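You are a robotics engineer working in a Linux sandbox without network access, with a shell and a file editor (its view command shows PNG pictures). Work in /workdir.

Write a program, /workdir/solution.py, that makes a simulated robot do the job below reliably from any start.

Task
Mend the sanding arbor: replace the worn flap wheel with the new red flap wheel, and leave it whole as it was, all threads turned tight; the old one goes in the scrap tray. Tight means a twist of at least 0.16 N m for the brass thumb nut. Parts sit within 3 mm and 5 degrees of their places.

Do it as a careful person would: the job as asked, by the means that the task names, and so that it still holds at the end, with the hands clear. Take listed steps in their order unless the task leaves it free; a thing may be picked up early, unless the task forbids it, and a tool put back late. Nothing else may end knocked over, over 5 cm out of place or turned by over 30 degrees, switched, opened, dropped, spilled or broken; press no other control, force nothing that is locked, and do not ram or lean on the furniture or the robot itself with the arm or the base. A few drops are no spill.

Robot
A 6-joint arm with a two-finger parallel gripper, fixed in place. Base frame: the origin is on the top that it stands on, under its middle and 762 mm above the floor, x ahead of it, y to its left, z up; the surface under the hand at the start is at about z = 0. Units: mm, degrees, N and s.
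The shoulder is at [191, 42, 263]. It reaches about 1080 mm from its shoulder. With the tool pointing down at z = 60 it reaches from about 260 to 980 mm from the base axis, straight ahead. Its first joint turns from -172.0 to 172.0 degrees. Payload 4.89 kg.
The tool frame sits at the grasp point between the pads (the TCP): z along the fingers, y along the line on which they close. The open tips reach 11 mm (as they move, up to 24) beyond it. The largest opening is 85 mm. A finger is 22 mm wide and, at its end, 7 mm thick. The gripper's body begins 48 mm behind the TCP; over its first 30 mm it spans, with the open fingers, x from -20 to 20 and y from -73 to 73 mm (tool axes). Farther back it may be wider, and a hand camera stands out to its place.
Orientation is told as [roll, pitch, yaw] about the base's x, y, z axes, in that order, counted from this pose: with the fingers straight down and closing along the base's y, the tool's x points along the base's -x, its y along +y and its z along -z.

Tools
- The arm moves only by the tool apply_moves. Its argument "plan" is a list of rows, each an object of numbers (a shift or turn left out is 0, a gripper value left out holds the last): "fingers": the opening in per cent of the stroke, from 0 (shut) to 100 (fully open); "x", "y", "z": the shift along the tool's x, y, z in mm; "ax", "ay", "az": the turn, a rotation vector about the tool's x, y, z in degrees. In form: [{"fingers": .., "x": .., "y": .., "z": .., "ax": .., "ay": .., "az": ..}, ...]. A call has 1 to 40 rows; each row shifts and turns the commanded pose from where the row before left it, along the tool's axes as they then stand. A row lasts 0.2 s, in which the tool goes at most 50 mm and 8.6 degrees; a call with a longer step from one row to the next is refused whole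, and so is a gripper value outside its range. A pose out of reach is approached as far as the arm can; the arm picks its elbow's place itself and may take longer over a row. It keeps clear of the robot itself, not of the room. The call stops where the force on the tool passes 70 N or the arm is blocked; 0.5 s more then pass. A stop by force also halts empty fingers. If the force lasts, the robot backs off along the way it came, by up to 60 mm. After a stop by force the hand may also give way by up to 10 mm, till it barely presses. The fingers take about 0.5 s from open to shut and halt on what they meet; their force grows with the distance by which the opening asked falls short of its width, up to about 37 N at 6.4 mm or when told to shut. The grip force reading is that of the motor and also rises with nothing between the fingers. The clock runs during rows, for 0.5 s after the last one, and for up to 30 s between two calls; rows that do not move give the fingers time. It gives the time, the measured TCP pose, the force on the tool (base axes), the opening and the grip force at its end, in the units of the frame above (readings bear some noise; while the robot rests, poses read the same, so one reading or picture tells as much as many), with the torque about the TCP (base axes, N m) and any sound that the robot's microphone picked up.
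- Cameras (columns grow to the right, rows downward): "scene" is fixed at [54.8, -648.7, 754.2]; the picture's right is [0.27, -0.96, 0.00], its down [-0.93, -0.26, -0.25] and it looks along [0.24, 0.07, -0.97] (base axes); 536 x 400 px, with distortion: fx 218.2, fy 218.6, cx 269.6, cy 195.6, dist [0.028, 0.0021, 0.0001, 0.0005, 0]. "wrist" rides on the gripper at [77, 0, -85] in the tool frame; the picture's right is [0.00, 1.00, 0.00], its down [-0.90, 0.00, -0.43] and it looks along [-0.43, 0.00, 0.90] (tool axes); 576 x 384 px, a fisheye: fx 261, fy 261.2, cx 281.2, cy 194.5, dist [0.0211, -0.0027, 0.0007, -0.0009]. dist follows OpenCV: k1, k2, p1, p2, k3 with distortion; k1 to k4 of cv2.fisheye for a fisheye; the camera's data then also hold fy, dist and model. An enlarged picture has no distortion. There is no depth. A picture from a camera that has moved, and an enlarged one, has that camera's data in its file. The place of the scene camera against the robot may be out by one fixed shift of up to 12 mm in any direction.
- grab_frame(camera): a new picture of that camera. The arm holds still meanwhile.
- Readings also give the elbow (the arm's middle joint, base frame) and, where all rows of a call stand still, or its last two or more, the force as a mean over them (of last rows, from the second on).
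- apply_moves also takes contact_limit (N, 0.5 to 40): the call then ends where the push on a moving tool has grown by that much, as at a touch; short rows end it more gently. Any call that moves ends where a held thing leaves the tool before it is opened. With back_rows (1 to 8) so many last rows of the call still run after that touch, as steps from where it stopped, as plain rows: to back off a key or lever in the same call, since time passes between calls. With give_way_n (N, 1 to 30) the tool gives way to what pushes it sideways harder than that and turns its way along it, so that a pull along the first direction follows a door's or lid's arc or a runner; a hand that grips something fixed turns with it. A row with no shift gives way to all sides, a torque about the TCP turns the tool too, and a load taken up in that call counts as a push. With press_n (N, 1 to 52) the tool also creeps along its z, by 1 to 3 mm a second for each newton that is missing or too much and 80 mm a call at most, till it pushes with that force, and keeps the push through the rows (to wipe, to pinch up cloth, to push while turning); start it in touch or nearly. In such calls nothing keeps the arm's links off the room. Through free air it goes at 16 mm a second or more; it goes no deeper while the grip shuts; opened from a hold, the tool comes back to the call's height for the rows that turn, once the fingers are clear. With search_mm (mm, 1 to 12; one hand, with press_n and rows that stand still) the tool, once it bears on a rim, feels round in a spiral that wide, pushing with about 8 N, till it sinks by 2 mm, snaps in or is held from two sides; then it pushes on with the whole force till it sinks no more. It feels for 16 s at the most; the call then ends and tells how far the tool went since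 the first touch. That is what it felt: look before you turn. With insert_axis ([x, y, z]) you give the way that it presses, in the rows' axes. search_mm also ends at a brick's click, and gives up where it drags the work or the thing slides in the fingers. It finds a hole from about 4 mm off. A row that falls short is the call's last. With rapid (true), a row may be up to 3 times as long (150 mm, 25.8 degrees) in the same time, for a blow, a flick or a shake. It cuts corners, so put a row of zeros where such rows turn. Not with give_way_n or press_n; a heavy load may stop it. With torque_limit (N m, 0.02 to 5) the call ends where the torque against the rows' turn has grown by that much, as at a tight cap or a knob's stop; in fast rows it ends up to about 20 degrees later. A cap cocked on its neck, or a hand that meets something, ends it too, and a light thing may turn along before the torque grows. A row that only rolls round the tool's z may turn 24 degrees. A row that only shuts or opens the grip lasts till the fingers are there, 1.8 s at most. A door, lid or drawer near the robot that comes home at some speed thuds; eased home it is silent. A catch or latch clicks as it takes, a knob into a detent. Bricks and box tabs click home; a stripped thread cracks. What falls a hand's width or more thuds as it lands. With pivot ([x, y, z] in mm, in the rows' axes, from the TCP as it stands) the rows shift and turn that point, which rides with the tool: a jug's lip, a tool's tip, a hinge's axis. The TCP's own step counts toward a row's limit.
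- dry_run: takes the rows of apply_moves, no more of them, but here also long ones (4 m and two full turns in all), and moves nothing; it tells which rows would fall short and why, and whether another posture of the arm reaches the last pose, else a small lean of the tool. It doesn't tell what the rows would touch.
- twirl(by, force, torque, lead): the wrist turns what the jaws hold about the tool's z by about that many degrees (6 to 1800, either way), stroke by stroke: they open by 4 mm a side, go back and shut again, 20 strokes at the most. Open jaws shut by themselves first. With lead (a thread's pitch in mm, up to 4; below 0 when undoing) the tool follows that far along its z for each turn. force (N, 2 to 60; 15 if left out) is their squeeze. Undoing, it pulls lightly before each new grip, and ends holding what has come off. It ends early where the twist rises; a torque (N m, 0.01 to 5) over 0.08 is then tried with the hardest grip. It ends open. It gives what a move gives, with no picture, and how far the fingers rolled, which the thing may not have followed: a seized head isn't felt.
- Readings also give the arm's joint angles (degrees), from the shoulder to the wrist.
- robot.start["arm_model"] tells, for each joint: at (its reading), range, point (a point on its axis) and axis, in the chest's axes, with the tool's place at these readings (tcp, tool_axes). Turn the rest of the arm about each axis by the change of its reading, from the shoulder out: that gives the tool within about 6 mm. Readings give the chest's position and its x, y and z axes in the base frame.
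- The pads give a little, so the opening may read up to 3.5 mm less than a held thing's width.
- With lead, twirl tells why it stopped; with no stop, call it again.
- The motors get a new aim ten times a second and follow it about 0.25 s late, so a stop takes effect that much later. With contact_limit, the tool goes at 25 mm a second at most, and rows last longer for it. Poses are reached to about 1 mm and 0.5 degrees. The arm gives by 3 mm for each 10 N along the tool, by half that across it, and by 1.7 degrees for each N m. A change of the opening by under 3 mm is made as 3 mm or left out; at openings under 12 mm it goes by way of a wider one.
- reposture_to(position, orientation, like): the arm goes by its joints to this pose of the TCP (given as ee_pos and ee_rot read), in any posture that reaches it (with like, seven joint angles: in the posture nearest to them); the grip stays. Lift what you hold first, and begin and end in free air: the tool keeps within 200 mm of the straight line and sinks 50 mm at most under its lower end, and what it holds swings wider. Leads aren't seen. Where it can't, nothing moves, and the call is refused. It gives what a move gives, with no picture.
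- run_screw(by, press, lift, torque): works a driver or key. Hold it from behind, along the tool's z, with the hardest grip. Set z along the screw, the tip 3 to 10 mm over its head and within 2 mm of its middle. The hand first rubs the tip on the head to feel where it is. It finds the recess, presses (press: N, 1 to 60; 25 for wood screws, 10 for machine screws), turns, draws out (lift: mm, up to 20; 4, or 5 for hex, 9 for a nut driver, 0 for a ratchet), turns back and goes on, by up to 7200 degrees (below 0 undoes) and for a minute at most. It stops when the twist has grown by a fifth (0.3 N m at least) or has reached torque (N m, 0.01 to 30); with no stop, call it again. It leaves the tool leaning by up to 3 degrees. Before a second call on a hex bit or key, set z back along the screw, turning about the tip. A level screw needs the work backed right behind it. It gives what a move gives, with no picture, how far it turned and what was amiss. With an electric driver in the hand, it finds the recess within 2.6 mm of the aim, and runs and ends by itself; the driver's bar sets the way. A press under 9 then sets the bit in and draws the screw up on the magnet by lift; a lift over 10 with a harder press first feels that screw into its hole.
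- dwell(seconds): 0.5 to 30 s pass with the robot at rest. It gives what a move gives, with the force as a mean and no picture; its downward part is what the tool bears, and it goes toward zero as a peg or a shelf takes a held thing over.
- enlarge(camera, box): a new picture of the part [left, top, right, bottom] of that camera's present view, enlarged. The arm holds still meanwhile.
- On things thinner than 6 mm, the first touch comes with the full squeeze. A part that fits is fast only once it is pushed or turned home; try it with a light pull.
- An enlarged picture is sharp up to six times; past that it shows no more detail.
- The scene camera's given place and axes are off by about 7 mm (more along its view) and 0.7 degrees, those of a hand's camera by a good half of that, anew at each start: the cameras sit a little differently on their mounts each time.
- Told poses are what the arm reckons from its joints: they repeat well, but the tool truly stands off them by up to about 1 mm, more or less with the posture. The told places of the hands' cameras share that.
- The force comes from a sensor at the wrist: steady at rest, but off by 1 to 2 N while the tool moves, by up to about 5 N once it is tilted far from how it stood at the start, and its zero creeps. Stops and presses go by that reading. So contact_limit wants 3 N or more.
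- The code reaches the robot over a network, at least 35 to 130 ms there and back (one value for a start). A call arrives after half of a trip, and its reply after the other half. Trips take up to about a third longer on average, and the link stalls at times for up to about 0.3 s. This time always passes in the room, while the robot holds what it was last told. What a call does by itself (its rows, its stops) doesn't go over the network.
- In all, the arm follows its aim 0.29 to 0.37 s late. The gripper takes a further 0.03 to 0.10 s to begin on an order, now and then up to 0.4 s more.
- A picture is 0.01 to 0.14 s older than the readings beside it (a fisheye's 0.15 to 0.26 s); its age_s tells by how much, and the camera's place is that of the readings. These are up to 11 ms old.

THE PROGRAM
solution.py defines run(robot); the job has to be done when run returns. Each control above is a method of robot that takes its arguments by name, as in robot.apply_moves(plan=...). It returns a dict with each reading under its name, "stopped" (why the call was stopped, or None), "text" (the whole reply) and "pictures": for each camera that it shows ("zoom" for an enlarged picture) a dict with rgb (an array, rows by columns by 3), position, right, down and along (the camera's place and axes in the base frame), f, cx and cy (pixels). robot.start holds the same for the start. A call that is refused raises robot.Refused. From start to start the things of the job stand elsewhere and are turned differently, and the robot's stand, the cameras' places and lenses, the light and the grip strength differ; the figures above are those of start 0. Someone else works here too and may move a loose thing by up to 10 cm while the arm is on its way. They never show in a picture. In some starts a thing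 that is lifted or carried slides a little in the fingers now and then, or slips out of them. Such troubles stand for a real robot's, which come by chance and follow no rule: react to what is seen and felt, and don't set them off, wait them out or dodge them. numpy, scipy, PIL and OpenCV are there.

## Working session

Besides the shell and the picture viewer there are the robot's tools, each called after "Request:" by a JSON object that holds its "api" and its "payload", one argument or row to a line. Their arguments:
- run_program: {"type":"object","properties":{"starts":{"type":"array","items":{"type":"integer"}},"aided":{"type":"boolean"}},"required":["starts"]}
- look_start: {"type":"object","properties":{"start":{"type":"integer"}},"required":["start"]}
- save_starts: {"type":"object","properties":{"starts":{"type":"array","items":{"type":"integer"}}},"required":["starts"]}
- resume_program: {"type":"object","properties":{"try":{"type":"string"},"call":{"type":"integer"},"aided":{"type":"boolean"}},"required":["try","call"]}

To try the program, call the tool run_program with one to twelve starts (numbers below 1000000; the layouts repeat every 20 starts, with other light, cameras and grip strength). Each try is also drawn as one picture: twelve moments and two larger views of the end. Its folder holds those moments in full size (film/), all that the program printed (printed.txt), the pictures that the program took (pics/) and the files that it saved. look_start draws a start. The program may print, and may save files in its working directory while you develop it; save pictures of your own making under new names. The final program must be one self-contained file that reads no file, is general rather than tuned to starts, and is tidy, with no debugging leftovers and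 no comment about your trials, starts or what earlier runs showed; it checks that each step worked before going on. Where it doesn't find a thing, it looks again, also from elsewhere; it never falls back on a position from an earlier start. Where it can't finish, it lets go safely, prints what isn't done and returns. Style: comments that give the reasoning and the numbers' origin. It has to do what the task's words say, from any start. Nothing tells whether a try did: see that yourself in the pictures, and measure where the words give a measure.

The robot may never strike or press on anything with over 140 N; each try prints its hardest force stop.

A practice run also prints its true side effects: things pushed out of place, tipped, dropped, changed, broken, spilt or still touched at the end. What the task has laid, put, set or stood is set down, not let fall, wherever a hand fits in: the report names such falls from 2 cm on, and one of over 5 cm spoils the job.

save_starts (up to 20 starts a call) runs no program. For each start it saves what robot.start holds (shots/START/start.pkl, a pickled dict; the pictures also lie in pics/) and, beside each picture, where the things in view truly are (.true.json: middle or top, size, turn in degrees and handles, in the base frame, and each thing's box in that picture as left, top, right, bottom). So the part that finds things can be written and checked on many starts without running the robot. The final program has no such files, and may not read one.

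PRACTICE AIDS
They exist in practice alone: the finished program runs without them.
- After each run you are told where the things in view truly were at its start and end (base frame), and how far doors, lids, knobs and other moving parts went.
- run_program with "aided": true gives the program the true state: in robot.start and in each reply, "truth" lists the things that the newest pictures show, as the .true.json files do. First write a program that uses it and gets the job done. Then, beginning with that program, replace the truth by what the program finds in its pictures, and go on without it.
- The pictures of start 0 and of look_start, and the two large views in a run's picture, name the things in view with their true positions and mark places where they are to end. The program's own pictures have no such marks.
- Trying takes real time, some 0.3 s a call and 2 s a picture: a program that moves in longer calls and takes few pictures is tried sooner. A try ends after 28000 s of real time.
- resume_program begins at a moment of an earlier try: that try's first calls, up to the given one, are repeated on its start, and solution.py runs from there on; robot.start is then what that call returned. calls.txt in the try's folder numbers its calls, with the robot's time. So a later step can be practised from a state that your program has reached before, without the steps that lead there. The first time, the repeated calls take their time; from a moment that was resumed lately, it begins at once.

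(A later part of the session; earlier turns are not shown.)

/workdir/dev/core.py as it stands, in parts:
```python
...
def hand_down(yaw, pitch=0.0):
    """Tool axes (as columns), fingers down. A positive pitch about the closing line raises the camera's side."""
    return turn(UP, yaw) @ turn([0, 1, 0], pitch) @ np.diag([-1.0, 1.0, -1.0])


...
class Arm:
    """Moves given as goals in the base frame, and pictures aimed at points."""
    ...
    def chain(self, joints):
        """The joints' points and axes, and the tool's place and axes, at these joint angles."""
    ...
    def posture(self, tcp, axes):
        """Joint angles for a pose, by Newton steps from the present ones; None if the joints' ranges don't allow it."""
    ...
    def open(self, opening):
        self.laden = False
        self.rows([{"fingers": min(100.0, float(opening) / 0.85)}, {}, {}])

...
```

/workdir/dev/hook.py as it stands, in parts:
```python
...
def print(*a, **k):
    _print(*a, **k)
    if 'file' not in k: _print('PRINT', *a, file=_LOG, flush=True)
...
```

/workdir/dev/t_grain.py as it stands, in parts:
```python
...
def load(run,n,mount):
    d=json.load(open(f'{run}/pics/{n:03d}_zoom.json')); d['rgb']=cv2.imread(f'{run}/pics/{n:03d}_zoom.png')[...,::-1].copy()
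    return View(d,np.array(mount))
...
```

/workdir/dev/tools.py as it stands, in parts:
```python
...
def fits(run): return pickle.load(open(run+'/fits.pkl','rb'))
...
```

```bash
cd /workdir; python dev/sum.py 027
```

```text
== 027_start101
   30: blue thumnut [z27 t90] g(-8,4.5) [z20 t0] 70 s
   76: rim clamfla [z19 t0] g(8,10.5) [z19 t0] 73 s
   124: rim flapwhe [z42 t40] g(0,0.7) [z27 t0] 73 s
   173: edge thumnut. [z20 t0] g(0,1.3) [z20 t0] 79 s
   221: fling flapwhe. [z62 t11]..... [z62 t11] g(8,11.1) [z27 t0] 149 s
   292: side thumnut [z27 t90] g(8,-1.6) NUDGE [z27 t90] g(8,-1.8) NUDGE [z27 t90] g(8,0.0) MET [z27 t90] g(8,0.0) MET [z27 t90] g(4,-1.7) NUDGE [z27 t90] g(12,1.7) [z20 t0] 195 s
   402: fling clamfla [z59 t0] [z59 t0] g(-40,2.0) gone [z59 t0] [z59 t0] g(-40,2.0) gone [z59 t0] [z59 t0] g(-40,2.0) gone [z59 t0] [z59 t0] g(-40,2.0) gone [z59 t0] [z59 t0] g(-40,2.1) gone [z59 t0] [z59 t0] g(-40,2.1) gone [z59 t0] [z59 t0] g(-40,2.0) gone [z59 t0] [z59 t0] g(-40,2.1) gone [z59 t0] [z59 t0] g(-40,2.1) gone [z59 t0] [z59 t0] g(-40,2.0) gone [z59 t0] [z59 t0] g(-40,2.0) gone [z59 t0] [z59 t0] g(-40,2.1) gone [z59 t0] [z59 t0] g(-40,2.0) gone [z59 t0] [z59 t0] g(-40,2.1) gone [z59 t0] [z59 t0] g(-40,2.1) gone [z59 t0] [z59 t0] g(-40,2.0) gone [z59 t0] [z59 t0] g(-40,2.0) gone [z59 t0] [z59 t0] g(-40,2.0) gone [z59 t0] [z59 t0] g(-40,2.1) gone [z59 t0] [z59 t0] g(-40,1.9) gone [z59 t0] [z59 t0] g(-40,2.0) gone [z59 t0] [z59 t0] g(-40,2.0) gone [z59 t0] [z59 t0] g(-40,2.1) gone Stopped: the clamping flange couldn't be put in its place. Not done: c
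== 027_start102
   31: rim thumnut. [z24 t0] g(-24,-0.3) [z20 t0] 89 s
   80: rim clamfla [z19 t0] g(0,3.8) [z19 t0] 59 s
   127: edge flapwhe. [z27 t180] g(-40,12.0) [z40 t90] [z40 t90] g(-4,12.0) [z27 t0] 151 s
   202: edge thumnut [z20 t180] g(-40,12.0) [z27 t90] [z27 t90] g(-20,11.8) [z20 t0] 133 s
   271: rim flapwhe [z41 t90] [z41 t90] g(-16,11.4) CLOSED [z41 t90] [z41 t90] g(-12,10.5) CLOSED [z41 t90] [z41 t90] g(-16,11.4) NUDGE [z41 t90] [z41 t90] g(-16,11.4) CLOSED [z41 t90] [z41 t90] g(-8,11.8) CLOSED [z41 t90] [z41 t90] g(-16,11.4) NUDGE [z41 t90] [z41 t90] g(-16,11.5) CLOSED [z40 t90] [z40 t90] g(-12,10.7) CLOSED. [z41 t90] g(-16,11.8) NUDGE [z41 t90] [z41 t90] g(-16,11.9) CLOSED [z40 t90] [z40 t90] g(-8,11.8) CLOSED [z41 t90] [z41 t90] g(-16,11.6) NUDGE [z41 t90] [z41 t90] g(-16,12.0) CLOSED [z41 t90] [z41 t90] g(-12,11.4) CLOSED [z41 t90] [z41 t90] g(-16,12.0) NUDGE. [z41 t90] g(-16,11.6) CLOSED [z40 t90] [z40 t90] g(-12,11.5) CLOSED [z40 t90] [z40 t90] g(-16,11.9) NUDGE [z41 t90] [z41 t90] g(-8,12.0) the hand can't get there; looking again [z27 t180] 973 s
   640: flip thumnut [z27 t90] [z27 t90] g(0,11.8) [z20 t0] 87 s
   691: edge clamfla [z19 t0] g(-4,12.0) [z19 t0] 51 s
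   736: rim thumnut [z20 t180] g(-20,2.0) [z27 t90] [z27 t90] g(-12,2.8) slip [z20 t0] g(0,12.0) [z20 t0] 162 s
   The arbor has the red wheel, its nut is tight, and the worn wheel lies
== 027_start104
   28: side thumnut [z20 t0] g(0,12.0) [z20 t0] 65 s
   slip
   86: rim clamfla [z19 t180] g(-40,6.0) [z19 t180] g(-40,12.0) [z19 t180] g(-40,12.0) [z19 t180] g(-40,12.0) [z19 t180] g(-40,12.0) [z19 t180] g(-40,12.0) [z19 t180] g(-40,12.0) [z19 t180] g(-40,12.0) slip. [z19 t0] g(-8,12.0) [z19 t0] 483 s
   319: edge flapwhe [z29 t90] [z29 t90].... [z29 t90]............ [z29 t90] [z29 t90].... [z29 t90]............ Stopped: the red flap wheel wasn't found. Not done: cycle.
== 027_start105
   29: edge thumnut [z8 t180] [z8 t180] g(-40,12.0) MET [z8 t180] g(-40,12.0) [z27 t90] [z27 t90] g(-4,12.0) [z20 t0] 184 s
   116: blue clamfla [z19 t180] g(-12,12.0) [z19 t180] g(-40,12.0) [z19 t180] g(-40,12.0) gone. [z19 t180] g(-40,12.0) [z19 t180] g(-40,11.7) [z19 t180] g(-40,11.3) [z19 t180] g(-40,11.7) [z19 t180] g(-20,12.0) [z19 t180] g(-24,11.7) [z19 t180] g(-20,12.0) [z19 t180] g(-40,10.4) [z19 t180] g(-36,9.8) [z19 t180] g(-40,11.7) [z19 t180] g(-40,10.7) [z19 t180] g(-40,10.7) [z19 t180] g(-24,11.2) [z19 t180] g(-40,11.3) [z19 t180] g(-40,9.2) [z19 t180] g(-40,10.5) [z19 t180] g(-40,10.1) [z19 t180] g(-40,10.4) [z19 t180] g(-40,11.7) [z19 t180] g(-20,12.0) Stopped: the clamping flange couldn't be put in its place. Not done: c
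== 027_start109
   35: flip thumnut [z20 t0] g(0,12.0) [z20 t0] 61 s
   79: fling clamfla. [z19 t180] g(-40,12.0) [z19 t180] g(-40,12.0) [z19 t180] g(-40,12.0) [z19 t180] g(-40,12.0) [z19 t180] g(-40,12.0) [z19 t180] g(-40,12.0) [z19 t180] g(-40,12.0) [z19 t180] g(-40,12.0) [z19 t180] g(-40,12.0) [z19 t180] g(-40,12.0) [z19 t180] g(-40,12.0) [z19 t180] g(-40,12.0) [z19 t180] g(-40,12.0) [z19 t180] g(-40,12.0) [z19 t180] g(-40,12.0) [z19 t180] g(-40,12.0) [z19 t180] g(-40,12.0) [z19 t180] g(-40,12.0) [z19 t180] g(-40,12.0) [z19 t180] g(-40,12.0) [z19 t180] g(-40,12.0) [z19 t180] g(-40,12.0) [z19 t180] g(-40,12.0) Stopped: the clamping flange couldn't be put in its place. Not done: c
== 027_start112
   34: rim thumnut [z20 t0] g(4,-0.1) gone [z20 t0] g(0,12.0) [z20 t0] 104 s
   89: edge clamfla [z19 t180] g(-28,0.4) [z19 t180] g(-40,12.0) [z19 t180] g(-40,12.0) [z19 t180] g(-40,12.0) [z19 t180] g(-40,12.0) [z19 t180] g(-40,12.0) [z19 t180] g(-40,12.0) slip [z19 t180] g(-40,12.0) [z19 t180] g(-40,12.0) slip [z19 t180] g(-40,12.0) [z19 t180] g(-40,12.0) [z19 t180] g(-40,12.0) [z19 t180] g(-40,12.0) [z19 t180] g(-40,12.0) [z19 t180] g(-40,12.0) [z19 t180] g(-40,12.0) [z19 t180] g(-40,12.0) [z19 t180] g(-40,12.0) [z19 t180] g(-40,12.0) [z19 t180] g(-40,12.0) [z19 t180] g(-40,12.0) [z19 t180] g(-40,12.0) [z19 t180] g(-40,12.0) Stopped: the clamping flange couldn't be put in its place. Not done: c
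== 027_start114
   29: blue thumnut [z20 t180] g(-20,9.4) [z27 t90] g(-20,12.0) [z20 t0] 126 s
   98: side clamfla [z19 t0] g(0,12.0) [z19 t0] 65 s
   146: edge flapwhe [z27 t180] [z27 t180] g(-40,8.1) [z40 t90] g(-12,12.0) [z27 t0] 124 s
   220: edge thumnut. [z20 t0] g(0,12.0) [z20 t0] 66 s
   266: blue flapwhe [z41 t90] [z41 t90] g(-4,12.0) [z27 t0] 72 s
   321: blue thumnut [z20 t180] g(-32,3.9) [z27 t90] g(-20,12.0) [z20 t0] 108 s
   391: fling clamfla. [z59 t0] g(0,0.8) [z19 t0] 66 s
   440: rim thumnut [z20 t180] g(-8,-0.6) [z27 t90] g(-20,12.0) [z20 t0] 111 s
   The arbor has the red wheel, its nut is tight, and the worn wheel lies
== 027_start118
   30: rim thumnut [z20 t0] g(0,9.6) [z20 t0] 53 s
   74: flip clamfla [z19 t0] g(0,12.0) [z19 t0] 65 s
   124: edge flapwhe [z15 t180] [z15 t180] g(-40,12.0) [z41 t90] [z41 t90] g(-20,12.0) [z27 t0] 141 s
   203: flip thumnut [z27 t90] [z27 t90] g(-36,-1.6) NUDGE [z20 t0] g(0,7.3) [z20 t0] 106 s
   265: edge flapwhe [z67 t0] g(0,5.6) [z27 t0] 54 s
   311: rim thumnut. [z24 t180]. [z24 t180]...... [z24 t180] g(-28,10.5) CLOSED [z24 t180] [z24 t180] g(-16,0.3) MET [z24 t180]...... [z24 t180] g(-20,0.2) NUDGE [z24 t180] g(-40,-0.1) gone [z24 t180] g(-40,-0.1) gone [z24 t180] g(-40,0.1) gone [z24 t180] g(-40,0.0) gone [z24 t180] g(-40,-0.3) gone [z24 t180] g(-40,-0.1) gone [z24 t180] g(-40,-0.0) gone [z24 t180] g(-40,0.0) gone [z24 t180] g(-40,-0.1) gone [z24 t180] g(-40,0.0) gone [z24 t180] g(-40,-0.0) gone [z24 t180] g(-40,0.1) gone [z24 t180] g(-40,-0.0) gone [z24 t180] g(-40,0.0) gone [z24 t180] g(-40,-0.1) gone [z24 t180] g(-40,-0.2) gone [z24 t180] g(-40,-0.2) gone [z24 t180] g(-40,-0.1) gone [z24 t180] g(-40,0.0) gone [z24 t180] g(-40,-0.1) gone Stopped: the brass thumb nut couldn't be put in its place. Not done: c
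```

```bash
cd /workdir; ls runs/027_start114 | grep -v "^v[0-9]*.png"; cat runs/027_start114/printed.txt | tail -5; grep -n "TOSS\|open<release\|set_down<park.*contact_limit=4" runs/027_start114/log.txt | cut -c1-130 | head -60
```

```text
calls.txt
film
film.png
fits.pkl
log.txt
pics
printed.txt
solution.py
30:TOSS blue brass thumb nut
33:57 251.5 apply open<release [48.0 -450.7 129.9] [0.2 0.1 56.0] F [0.6 0.5 -0.0] Mz 0.02 w 12.0     
54:97 308.1 apply set_down<park [211.4 -628.8 37.0] [-0.2 60.1 -90.1] F [1.2 -0.4 3.0] Mz 0.18 w 30.0 contact_limit=4   stopped in
55:98 309.6 apply open<release [211.3 -628.8 36.9] [-0.2 60.1 -90.1] F [0.9 -0.4 2.4] Mz 0.15 w 41.6     
76:127 352.5 apply set_down<park [226.3 -638.2 33.8] [0.0 58.3 -89.7] F [0.8 -0.6 2.9] Mz 0.14 w 29.6 contact_limit=4   stopped in
77:128 354.0 apply open<release [226.3 -638.2 33.8] [0.0 58.3 -89.7] F [1.0 -0.5 2.3] Mz 0.17 w 41.6     
99:TOSS side clamping flange
102:160 398.1 apply open<release [181.5 -694.0 150.6] [-0.2 70.2 142.1] F [1.6 0.8 -0.7] Mz -0.27 w 12.0     
122:188 438.0 apply set_down<park [120.8 -550.8 42.7] [0.0 0.9 0.0] F [0.0 0.8 0.8] Mz 0.01 w 21.6 contact_limit=4   stopped in ro
123:189 439.4 apply open<release [120.8 -550.9 42.7] [0.0 0.9 0.0] F [0.3 0.7 0.5] Mz 0.03 w 33.6     
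147:TOSS edge red flap wheel
150:227 479.2 apply open<release [79.7 -657.7 174.5] [-0.2 -0.1 55.8] F [0.7 0.7 0.1] Mz 0.0 w 12.0     
174:324 532.9 apply set_down<park [213.4 -422.0 51.6] [-0.1 63.9 -149.8] F [2.9 -0.4 0.5] Mz 0.24 w 57.2 contact_limit=4   stopped
175:325 534.4 apply open<release [213.4 -422.0 51.6] [-0.1 63.9 -149.7] F [2.7 -0.3 0.0] Mz 0.2 w 69.2     
196:354 578.8 apply set_down<park [213.8 -420.5 43.8] [-0.1 60.1 -149.7] F [2.3 -0.8 0.3] Mz 0.18 w 58.0 contact_limit=4   stopped
197:355 580.3 apply open<release [213.8 -420.5 43.8] [-0.1 60.1 -149.6] F [2.2 -0.3 -0.2] Mz 0.15 w 70.0     
221:TOSS edge brass thumb nut
224:391 624.4 apply open<release [138.3 -643.8 175.1] [0.1 0.3 -18.8] F [0.7 0.9 0.0] Mz 0.0 w 12.0     
246:426 672.1 apply set_down<park [195.5 -564.6 37.6] [0.1 -0.6 -29.4] F [0.8 0.5 0.6] Mz 0.02 w 29.2 contact_limit=4   stopped in
247:427 673.5 apply open<release [195.5 -564.6 37.6] [0.1 -0.6 -29.4] F [0.6 0.7 0.4] Mz 0.02 w 41.2     
267:TOSS blue worn flap wheel
270:457 709.2 apply open<release [65.1 -448.0 130.4] [0.1 0.2 25.1] F [0.4 0.9 0.1] Mz 0.01 w 12.0     
295:499 757.6 apply set_down<park [220.2 -681.2 46.0] [-0.3 60.1 -119.9] F [1.8 -0.5 1.4] Mz 0.21 w 57.6 contact_limit=4   stopped
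296:500 759.1 apply open<release [220.2 -681.2 46.0] [-0.3 60.1 -119.9] F [1.5 -0.4 0.8] Mz 0.18 w 69.6     
322:TOSS blue brass thumb nut
325:538 805.8 apply open<release [83.0 -489.3 129.6] [-0.3 -0.1 39.0] F [0.3 0.6 0.1] Mz 0.02 w 12.0     
345:575 846.8 apply set_down<park [225.3 -524.9 35.7] [0.2 60.0 -89.4] F [1.1 -0.4 3.4] Mz 0.19 w 29.2 contact_limit=4   stopped i
346:576 848.3 apply open<release [225.3 -524.9 35.7] [0.2 60.0 -89.4] F [1.0 -0.4 2.7] Mz 0.16 w 41.2     
367:605 891.8 apply set_down<park [126.9 -457.4 33.7] [-0.2 58.7 -59.9] F [-0.3 0.2 3.8] Mz 0.06 w 29.6 contact_limit=4   stopped 
368:606 893.2 apply open<release [126.9 -457.4 33.7] [-0.2 58.7 -59.9] F [-0.3 0.3 3.5] Mz 0.05 w 41.2     
392:TOSS fling clamping flange
395:642 934.3 apply open<release [30.1 -582.8 174.4] [0.2 0.2 15.8] F [0.7 0.4 0.3] Mz 0.0 w 12.0     
417:677 982.2 apply set_down<park [151.1 -550.4 41.5] [-0.2 0.1 30.1] F [0.6 0.8 0.7] Mz 0.02 w 20.4 contact_limit=4   stopped in 
418:678 983.7 apply open<release [151.1 -550.4 41.4] [-0.2 0.1 30.1] F [0.5 0.8 0.2] Mz 0.02 w 32.4     
441:TOSS rim brass thumb nut
444:713 1022.6 apply open<release [132.6 -789.1 148.8] [0.2 0.3 -42.1] F [0.5 0.7 0.2] Mz 0.02 w 12.0     
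464:744 1067.8 apply set_down<park [226.8 -596.2 46.4] [0.3 59.7 -89.5] F [0.7 0.5 2.6] Mz 0.12 w 30.0 contact_limit=4   stopped i
465:745 1069.2 apply open<release [226.8 -596.2 46.0] [0.3 59.8 -89.5] F [0.7 -0.2 2.1] Mz 0.12 w 42.0     
486:777 1110.2 apply set_down<park [226.0 -593.1 42.8] [0.0 57.9 -89.9] F [1.0 -0.4 1.9] Mz 0.16 w 30.0 contact_limit=4   stopped 
487:778 1111.6 apply open<release [226.0 -593.1 42.6] [0.0 57.9 -89.9] F [0.7 -0.1 1.8] Mz 0.15 w 42.4     
```

```bash
cd /workdir; sed -n 271,330p runs/027_start102/log.txt | grep -v "close_look\|rise\|withdraw" | cut -c1-175 | head -24; grep "closed to" runs/027_start102/log.txt runs/027_start118/log.txt | cut -c1-100 | awk '{print $6}' | tr '\n' ' '; echo; sed -n 319,420p runs/027_start104/log.txt | grep "FIT\|PRINT" | cut -c1-175 | head -8;  sed -n 560,640p runs/027_start102/log.txt | grep "FIT inspect\|PRINT\|nudge" | cut -c1-175 | tail -14
```

```text
397 778.4 apply _toss<deliver [237.2 -844.6 150.6] [-0.1 -0.1 -44.7] F [-0.3 -0.5 -0.6] Mz 0.02 w 57.9     
TOSS rim worn flap wheel
398 781.7 apply _toss<deliver [237.2 -844.6 150.5] [-0.1 -0.1 -45.2] F [-0.2 -0.6 -0.1] Mz 0.02 w 0.0     
PRINT the part slipped out of the fingers; looking again
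399 783.2 apply open<release [237.2 -844.6 150.5] [-0.1 -0.1 -45.2] F [-0.2 -0.6 -0.1] Mz 0.02 w 12.2     
    FIT inspect<locate worn flap wheel [403, 406] mid [239.0 -810.2 39.5] axis [1.0 57.3] t90.0 score 0.33 TRUE [239 -810 41] y178 t90 3.3s
    FIT inspect<locate worn flap wheel [403, 406, 409, 412] mid [238.5 -809.9 40.5] axis [1.6 57.3] t90.0 score 0.36 TRUE [239 -810 41] y178 t90 5.8s
414 811.8 apply look_round<pick [299.1 -809.5 190.1] [-0.3 0.0 0.4] F [-0.3 -0.7 -0.6] Mz 0.02 w 85.1     
    GRIP worn flap wheel yaw 78 pitch -16 open 76 room 11.4
418 816.3 apply reach_for<pick [237.1 -814.0 170.9] [-0.1 -16.4 78.3] F [0.1 -1.3 0.2] Mz 0.04 w 76.5     
419 819.7 apply lower_hand<reach_for [237.8 -813.4 114.6] [0.0 -15.7 78.3] F [0.2 -1.1 0.2] Mz 0.06 w 76.5 contact_limit=6    
    FIT confirm<reach_for worn flap wheel [420] mid [238.6 -810.5 41.0] axis [1.7 57.3] t90.0 score 0.45 TRUE [239 -810 41] y178 t90 0.2s
421 821.3 apply reach_for<pick [238.5 -814.2 114.5] [0.0 -15.7 78.3] F [-0.0 -0.7 0.5] Mz 0.02 w 76.5     
422 822.6 apply reach_for<pick [237.7 -814.6 114.7] [-0.1 -16.4 78.8] F [0.2 -1.0 0.3] Mz 0.04 w 76.5     
423 826.1 apply lower_hand<reach_for [237.8 -814.3 54.9] [0.0 -15.8 78.3] F [0.1 -1.4 0.5] Mz 0.06 w 76.5 contact_limit=6    
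    FIT confirm<reach_for worn flap wheel [424] mid [238.4 -810.6 41.2] axis [1.8 57.3] t90.0 score 0.47 TRUE [239 -810 41] y178 t90 0.2s
425 828.1 apply shut<pick [237.7 -814.5 55.6] [0.0 -15.9 78.3] F [-0.1 -0.8 2.3] Mz 0.02 w 61.1     
PRINT the fingers closed to 61.1 mm, not on the worn flap wheel alone; looking again
426 829.6 apply open<release [237.8 -814.5 54.6] [0.0 -15.9 78.3] F [0.2 -1.0 0.8] Mz 0.04 w 73.0     
    FIT inspect<locate worn flap wheel [431, 434] mid [241.5 -810.1 41.9] axis [-1.7 -57.3] t90.0 score 0.34 TRUE [243 -810 41] y178 t90 2.8s
    FIT inspect<locate worn flap wheel [431, 434, 437, 440] mid [241.9 -809.8 41.1] axis [1.6 57.3] t90.0 score 0.36 TRUE [243 -810 41] y178 t90 5.3s
442 859.9 apply look_round<pick [302.4 -810.1 190.1] [0.1 0.3 0.0] F [0.1 -0.7 -0.6] Mz 0.03 w 84.8     
    GRIP worn flap wheel yaw 108 pitch -12 open 76 room 10.5
446 868.4 apply reach_for<pick [242.5 -812.9 170.8] [-0.1 -12.0 108.6] F [0.1 -1.2 0.1] Mz 0.03 w 76.2     
61.1 64.3 61.4 64.3 61.4 64.3 61.4 64.6 61.1 64.3 61.4 64.3 32.4 
PRINT the part slipped out of the fingers; looking again
    FIT inspect<locate red flap wheel [455, 458] mid [195.3 -671.1 89.1] axis [-0.1 0.5] t0.5 score 0.39 TRUE [-4 -397 29] y116 t90 3.2s
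    FIT inspect<locate red flap wheel [476, 479] mid [195.4 -670.8 89.4] axis [0.0 -0.0] t0.0 score 0.52 TRUE [-4 -397 29] y116 t90 0.4s
    FIT inspect<locate red flap wheel [482, 485] mid [170.8 -651.5 39.5] axis [51.2 -25.6] t90.0 score 0.05 TRUE [-4 -397 29] y116 t90 3.1s
    FIT inspect<locate red flap wheel [488, 491] mid [178.8 -635.8 40.4] axis [0.2 -57.3] t90.0 score 0.06 TRUE [-4 -397 29] y116 t90 3.0s
    FIT inspect<locate red flap wheel [494, 497] mid [118.5 -629.4 73.8] axis [0.0 -0.0] t0.0 score 0.00 TRUE [-4 -397 29] y116 t90 3.3s
    FIT inspect<locate red flap wheel [500, 503] mid [159.1 -706.0 40.9] axis [-0.0 -0.0] t0.0 score 0.03 TRUE [-4 -397 29] y116 t90 3.2s
    FIT inspect<locate red flap wheel [506, 509] mid [195.5 -671.2 89.0] axis [-0.0 -0.0] t0.0 score 0.54 TRUE [-4 -397 29] y116 t90 0.4s
PRINT the fingers closed to 64.3 mm, not on the worn flap wheel alone; looking again
    FIT inspect<locate worn flap wheel [847, 850] mid [251.8 -807.9 38.1] axis [3.0 57.2] t90.0 score 0.31 TRUE [253 -808 40] y177 t90 3.0s
    FIT inspect<locate worn flap wheel [847, 850, 853, 856] mid [252.8 -808.2 39.6] axis [2.5 57.2] t90.0 score 0.36 TRUE [253 -808 40] y177 t90 5.1s
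863 1649.3 apply nudge<pick [252.9 -808.3 175.0] [0.0 0.0 -90.0] F [0.3 -0.3 -0.5] Mz 0.03 w 0.0     
864 1653.3 apply nudge<pick [252.8 -808.4 100.8] [0.0 0.0 -90.0] F [-0.1 -0.7 0.2] Mz 0.03 w 0.0 contact_limit=5    
865 1655.8 apply nudge<pick [253.2 -808.2 91.8] [0.0 0.0 -90.0] F [-0.2 -0.8 0.2] Mz 0.03 w 0.0 contact_limit=3   stopped in row 10: the force on the tool changed by as much a
866 1658.8 apply nudge<pick [273.4 -809.1 92.0] [0.0 -0.2 -90.0] F [-0.2 -1.0 3.5] Mz 0.0 w 0.0 press_n=4    
867 1660.3 apply nudge<pick [272.8 -808.1 172.1] [0.0 0.0 -90.0] F [-0.1 -0.4 0.2] Mz 0.0 w 0.0     
PRINT the worn flap wheel lay in a tight spot; looking again
    FIT inspect<locate worn flap wheel [871, 874] mid [265.9 -808.9 40.0] axis [2.8 57.2] t90.0 score 0.33 TRUE [267 -809 41] y-3 t90 3.0s
    FIT inspect<locate worn flap wheel [871, 874, 877, 880] mid [266.6 -808.9 41.0] axis [2.3 57.2] t90.0 score 0.32 TRUE [267 -809 41] y-3 t90 5.7s
PRINT the hand can't get there; looking again
    FIT inspect<locate worn flap wheel [908, 911] mid [269.3 -592.7 27.1] axis [0.0 0.0] t180.0 score 0.45 TRUE [270 -593 27] y135 t180 0.4s
    FIT inspect<locate brass thumb nut [917, 920] mid [348.9 -462.3 20.3] axis [-0.0 0.0] t0.0 score 0.58 TRUE [350 -462 20] y-156 t0 0.4s
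```

View /workdir/runs/027_start104/film.png

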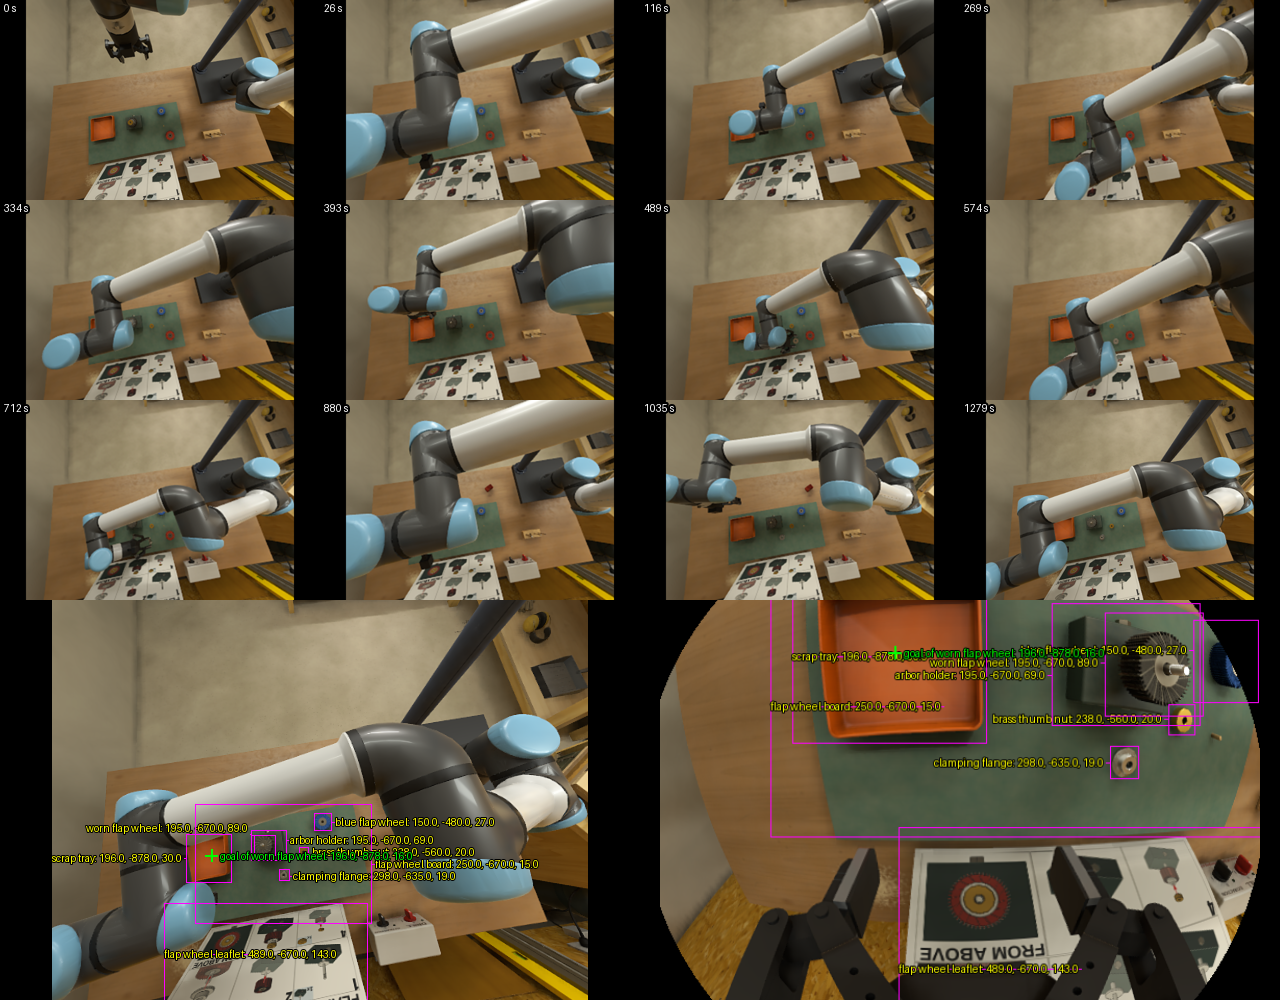

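```bash
cd /workdir; python - <<'E'
import pickle
R=pickle.load(open('runs/027_start102/fits.pkl','rb'))
last=None
for r in R:
    for v in r['views']:
        for t in v.get('truth') or []:
            if 'leaflet' in t['name'] and 'centre' in t and t['centre']!=last:
                last=t['centre']; print(v['n'],last)
E
grep -n "set_down" runs/027_start102/log.txt | cut -c1-125 | awk 'NR%3==1' | head -24
```

```text
7 [544.0, -676.0, 143.0]
979 [574.0, -670.0, 143.0]
57:94 330.9 apply set_down<park [260.9 -602.3 81.1] [0.0 -24.2 -90.2] F [-0.6 0.8 -0.9] Mz 0.1 w 29.1     
101:153 409.8 apply set_down<park [349.6 -746.5 83.1] [-0.3 0.1 30.3] F [-0.0 -0.4 -0.1] Mz 0.04 w 20.5     
152:228 510.3 apply set_down<park [365.4 -565.2 92.0] [-0.2 64.0 179.9] F [-0.3 2.6 3.0] Mz -0.26 w 57.3     
176:263 577.2 apply set_down<park [369.3 -559.5 85.8] [-0.2 60.1 149.9] F [-0.5 3.6 2.4] Mz -0.31 w 57.6     
223:327 667.9 apply set_down<park [328.0 -459.5 75.3] [0.1 60.1 -179.5] F [-0.3 2.3 2.8] Mz -0.23 w 29.4     
248:365 734.4 apply set_down<park [339.0 -467.0 75.9] [-0.2 58.3 -150.1] F [-0.3 0.9 2.1] Mz -0.1 w 29.4     
613:899 1724.2 apply set_down<park [264.4 -590.2 84.9] [0.5 60.2 150.6] F [-0.6 3.0 2.2] Mz -0.22 w 57.9     
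616:902 1729.5 apply set_down<park [264.5 -589.3 46.3] [0.4 60.1 150.0] F [-0.1 3.7 2.6] Mz -0.32 w 57.9 contact_limit=4   st
667:973 1842.6 apply set_down<park [331.6 -634.9 33.0] [-0.3 60.3 29.7] F [-1.9 -1.8 1.0] Mz -0.01 w 29.1 contact_limit=4   s
713:1036 1917.8 apply set_down<park [303.6 -460.4 41.9] [0.0 -3.5 0.0] F [1.1 -0.5 0.8] Mz 0.04 w 21.1 contact_limit=4   stop
760:1100 2007.9 apply set_down<park [182.9 -625.8 38.0] [0.1 60.4 -179.9] F [-0.1 2.7 4.5] Mz -0.27 w 29.4 contact_limit=4   
803:1159 2101.6 apply set_down<park [350.8 -715.7 37.9] [0.0 0.1 -30.3] F [0.2 -0.9 0.6] Mz 0.04 w 28.8 contact_limit=4   sto
```

```bash
cd /workdir; sed -n 660,672p runs/027_start102/log.txt | cut -c1-175; cat > dev/t_geom2.py <<'E'
import sys,pickle; sys.path.insert(0,'dev')
from core import *
class R: pass
r=R(); r.start=pickle.load(open('shots/102/start.pkl','rb'))
a=Arm(r); a.joints=np.array([-80,20,0,100,90,90,100.])
a.axes=a.chain(a.joints)[3]
for yaw in range(-180,180,30):
  out=[]
  for pitch in (60,68,72,76):
    axes=hand_down(yaw,pitch); tcp=np.array([300,-600,35.])
    j=a.posture(tcp,axes)
    out.append('   none' if j is None else str(np.round(a.chain(j)[0][4:,2]).astype(int)))
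  print(yaw,*out)
j=a.posture(tcp,hand_down(30,60)); print(np.round(a.chain(j)[0]), np.round((a.chain(j)[0]-tcp)@hand_down(30,60)), np.round(a.chain(j)[1]@hand_down(30,60),2))
E
python dev/t_geom2.py
```

```text
    FIT confirm<reach_for brass thumb nut [964] mid [350.4 -665.0 26.8] axis [-57.3 -1.4] t89.9 score 0.56 TRUE [351 -665 27] y91 t90 0.2s
965 1827.6 apply shut<pick [347.6 -664.8 43.2] [0.1 0.4 1.1] F [0.0 -0.6 1.1] Mz 0.02 w 29.1     
966 1828.9 apply pick<attempt [348.0 -665.0 58.0] [0.1 0.4 1.1] F [0.1 -0.7 -0.8] Mz -0.01 w 29.1     
    FIT measure_in_hand<pick brass thumb nut [967] mid [350.1 -664.5 41.9] axis [-57.3 -1.2] t90.0 score 0.65 TRUE [351 -664 42] y91 t90 0.2s
968 1831.2 apply withdraw<choose [347.4 -664.3 175.0] [0.1 0.4 1.1] F [0.0 0.1 -0.4] Mz 0.01 w 29.1     
971 1837.8 apply set_down<park [332.9 -634.9 75.1] [0.2 59.7 30.2] F [-1.6 -2.1 -1.2] Mz -0.01 w 29.1     
972 1840.3 apply set_down<park [331.4 -634.5 41.3] [-0.6 60.2 29.5] F [-1.8 -1.4 -1.1] Mz 0.03 w 29.1 contact_limit=5    
973 1842.6 apply set_down<park [331.6 -634.9 33.0] [-0.3 60.3 29.7] F [-1.9 -1.8 1.0] Mz -0.01 w 29.1 contact_limit=4   stopped in row 9: the force on the tool changed by as m
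974 1844.1 apply open<release [331.6 -634.9 33.1] [-0.4 59.8 29.7] F [-1.4 -1.7 -0.3] Mz -0.07 w 41.3     
975 1846.0 apply withdraw<release [331.6 -634.7 175.3] [-0.4 59.8 29.7] F [-1.7 -1.4 -1.0] Mz -0.06 w 41.3     
976 1848.8 apply withdraw<release [332.0 -634.9 175.3] [0.1 0.2 30.1] F [0.8 -0.2 -0.4] Mz 0.01 w 41.3     
978 1850.8 apply close_look<inspect [359.3 -529.1 189.8] [0.2 0.0 0.2] F [0.1 -0.5 -0.1] Mz 0.01 w 85.1     
981 1853.0 apply close_look<inspect [358.5 -753.2 190.5] [0.0 -0.1 -0.2] F [0.4 -1.0 0.3] Mz 0.0 w 85.1     
-180 [185 185 106] [170 170  88] [164 164  79] [159 159  70]
-150 [228 228 106] [209 209  88] [198 198  79] [186 186  70]
-120 [239 239 106] [216 216  88] [204 204  79] [190 190  69]
-90 [243 242 106]    none    none    none
-60 [242 242 106]    none    none    none
-30 [236 236 106] [215 215  88] [202 202  79] [189 189  69]
0 [217 217 106] [201 201  89] [192 192  79] [182 182  69]
30 [151 151 106] [125 125  88] [112 112  79] [99 99 69]
60 [ 86  86 106] [45 45 89] [24 24 79] [ 3  3 69]
90 [ 70  70 106]    none    none    none
120 [ 73  73 106] [35 35 88] [16 16 79] [-2 -2 70]
150 [103 103 106] [62 62 88] [40 40 80] [15 15 69]
[[  60.    0.  263.]
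 [ 181.   66.  263.]
 [ 181.   66.  263.]
 [ 235. -308.  499.]
 [ 322. -468.  151.]
 [ 434. -407.  151.]
 [ 407. -538.  106.]] [[ 151.  640. -194.]
 [  82.  636. -313.]
 [  82.  636. -313.]
 [ 356.  286. -310.]
 [  58.  103. -132.]
 [  -5.  100. -242.]
 [   0.    0. -142.]] [[ 0.87  0.   -0.5 ]
 [-0.5  -0.03 -0.87]
 [ 0.    0.    0.  ]
 [-0.5  -0.03 -0.87]
 [ 0.5   0.03  0.87]
 [-0.05  1.   -0.  ]
 [ 0.    0.    1.  ]]
```

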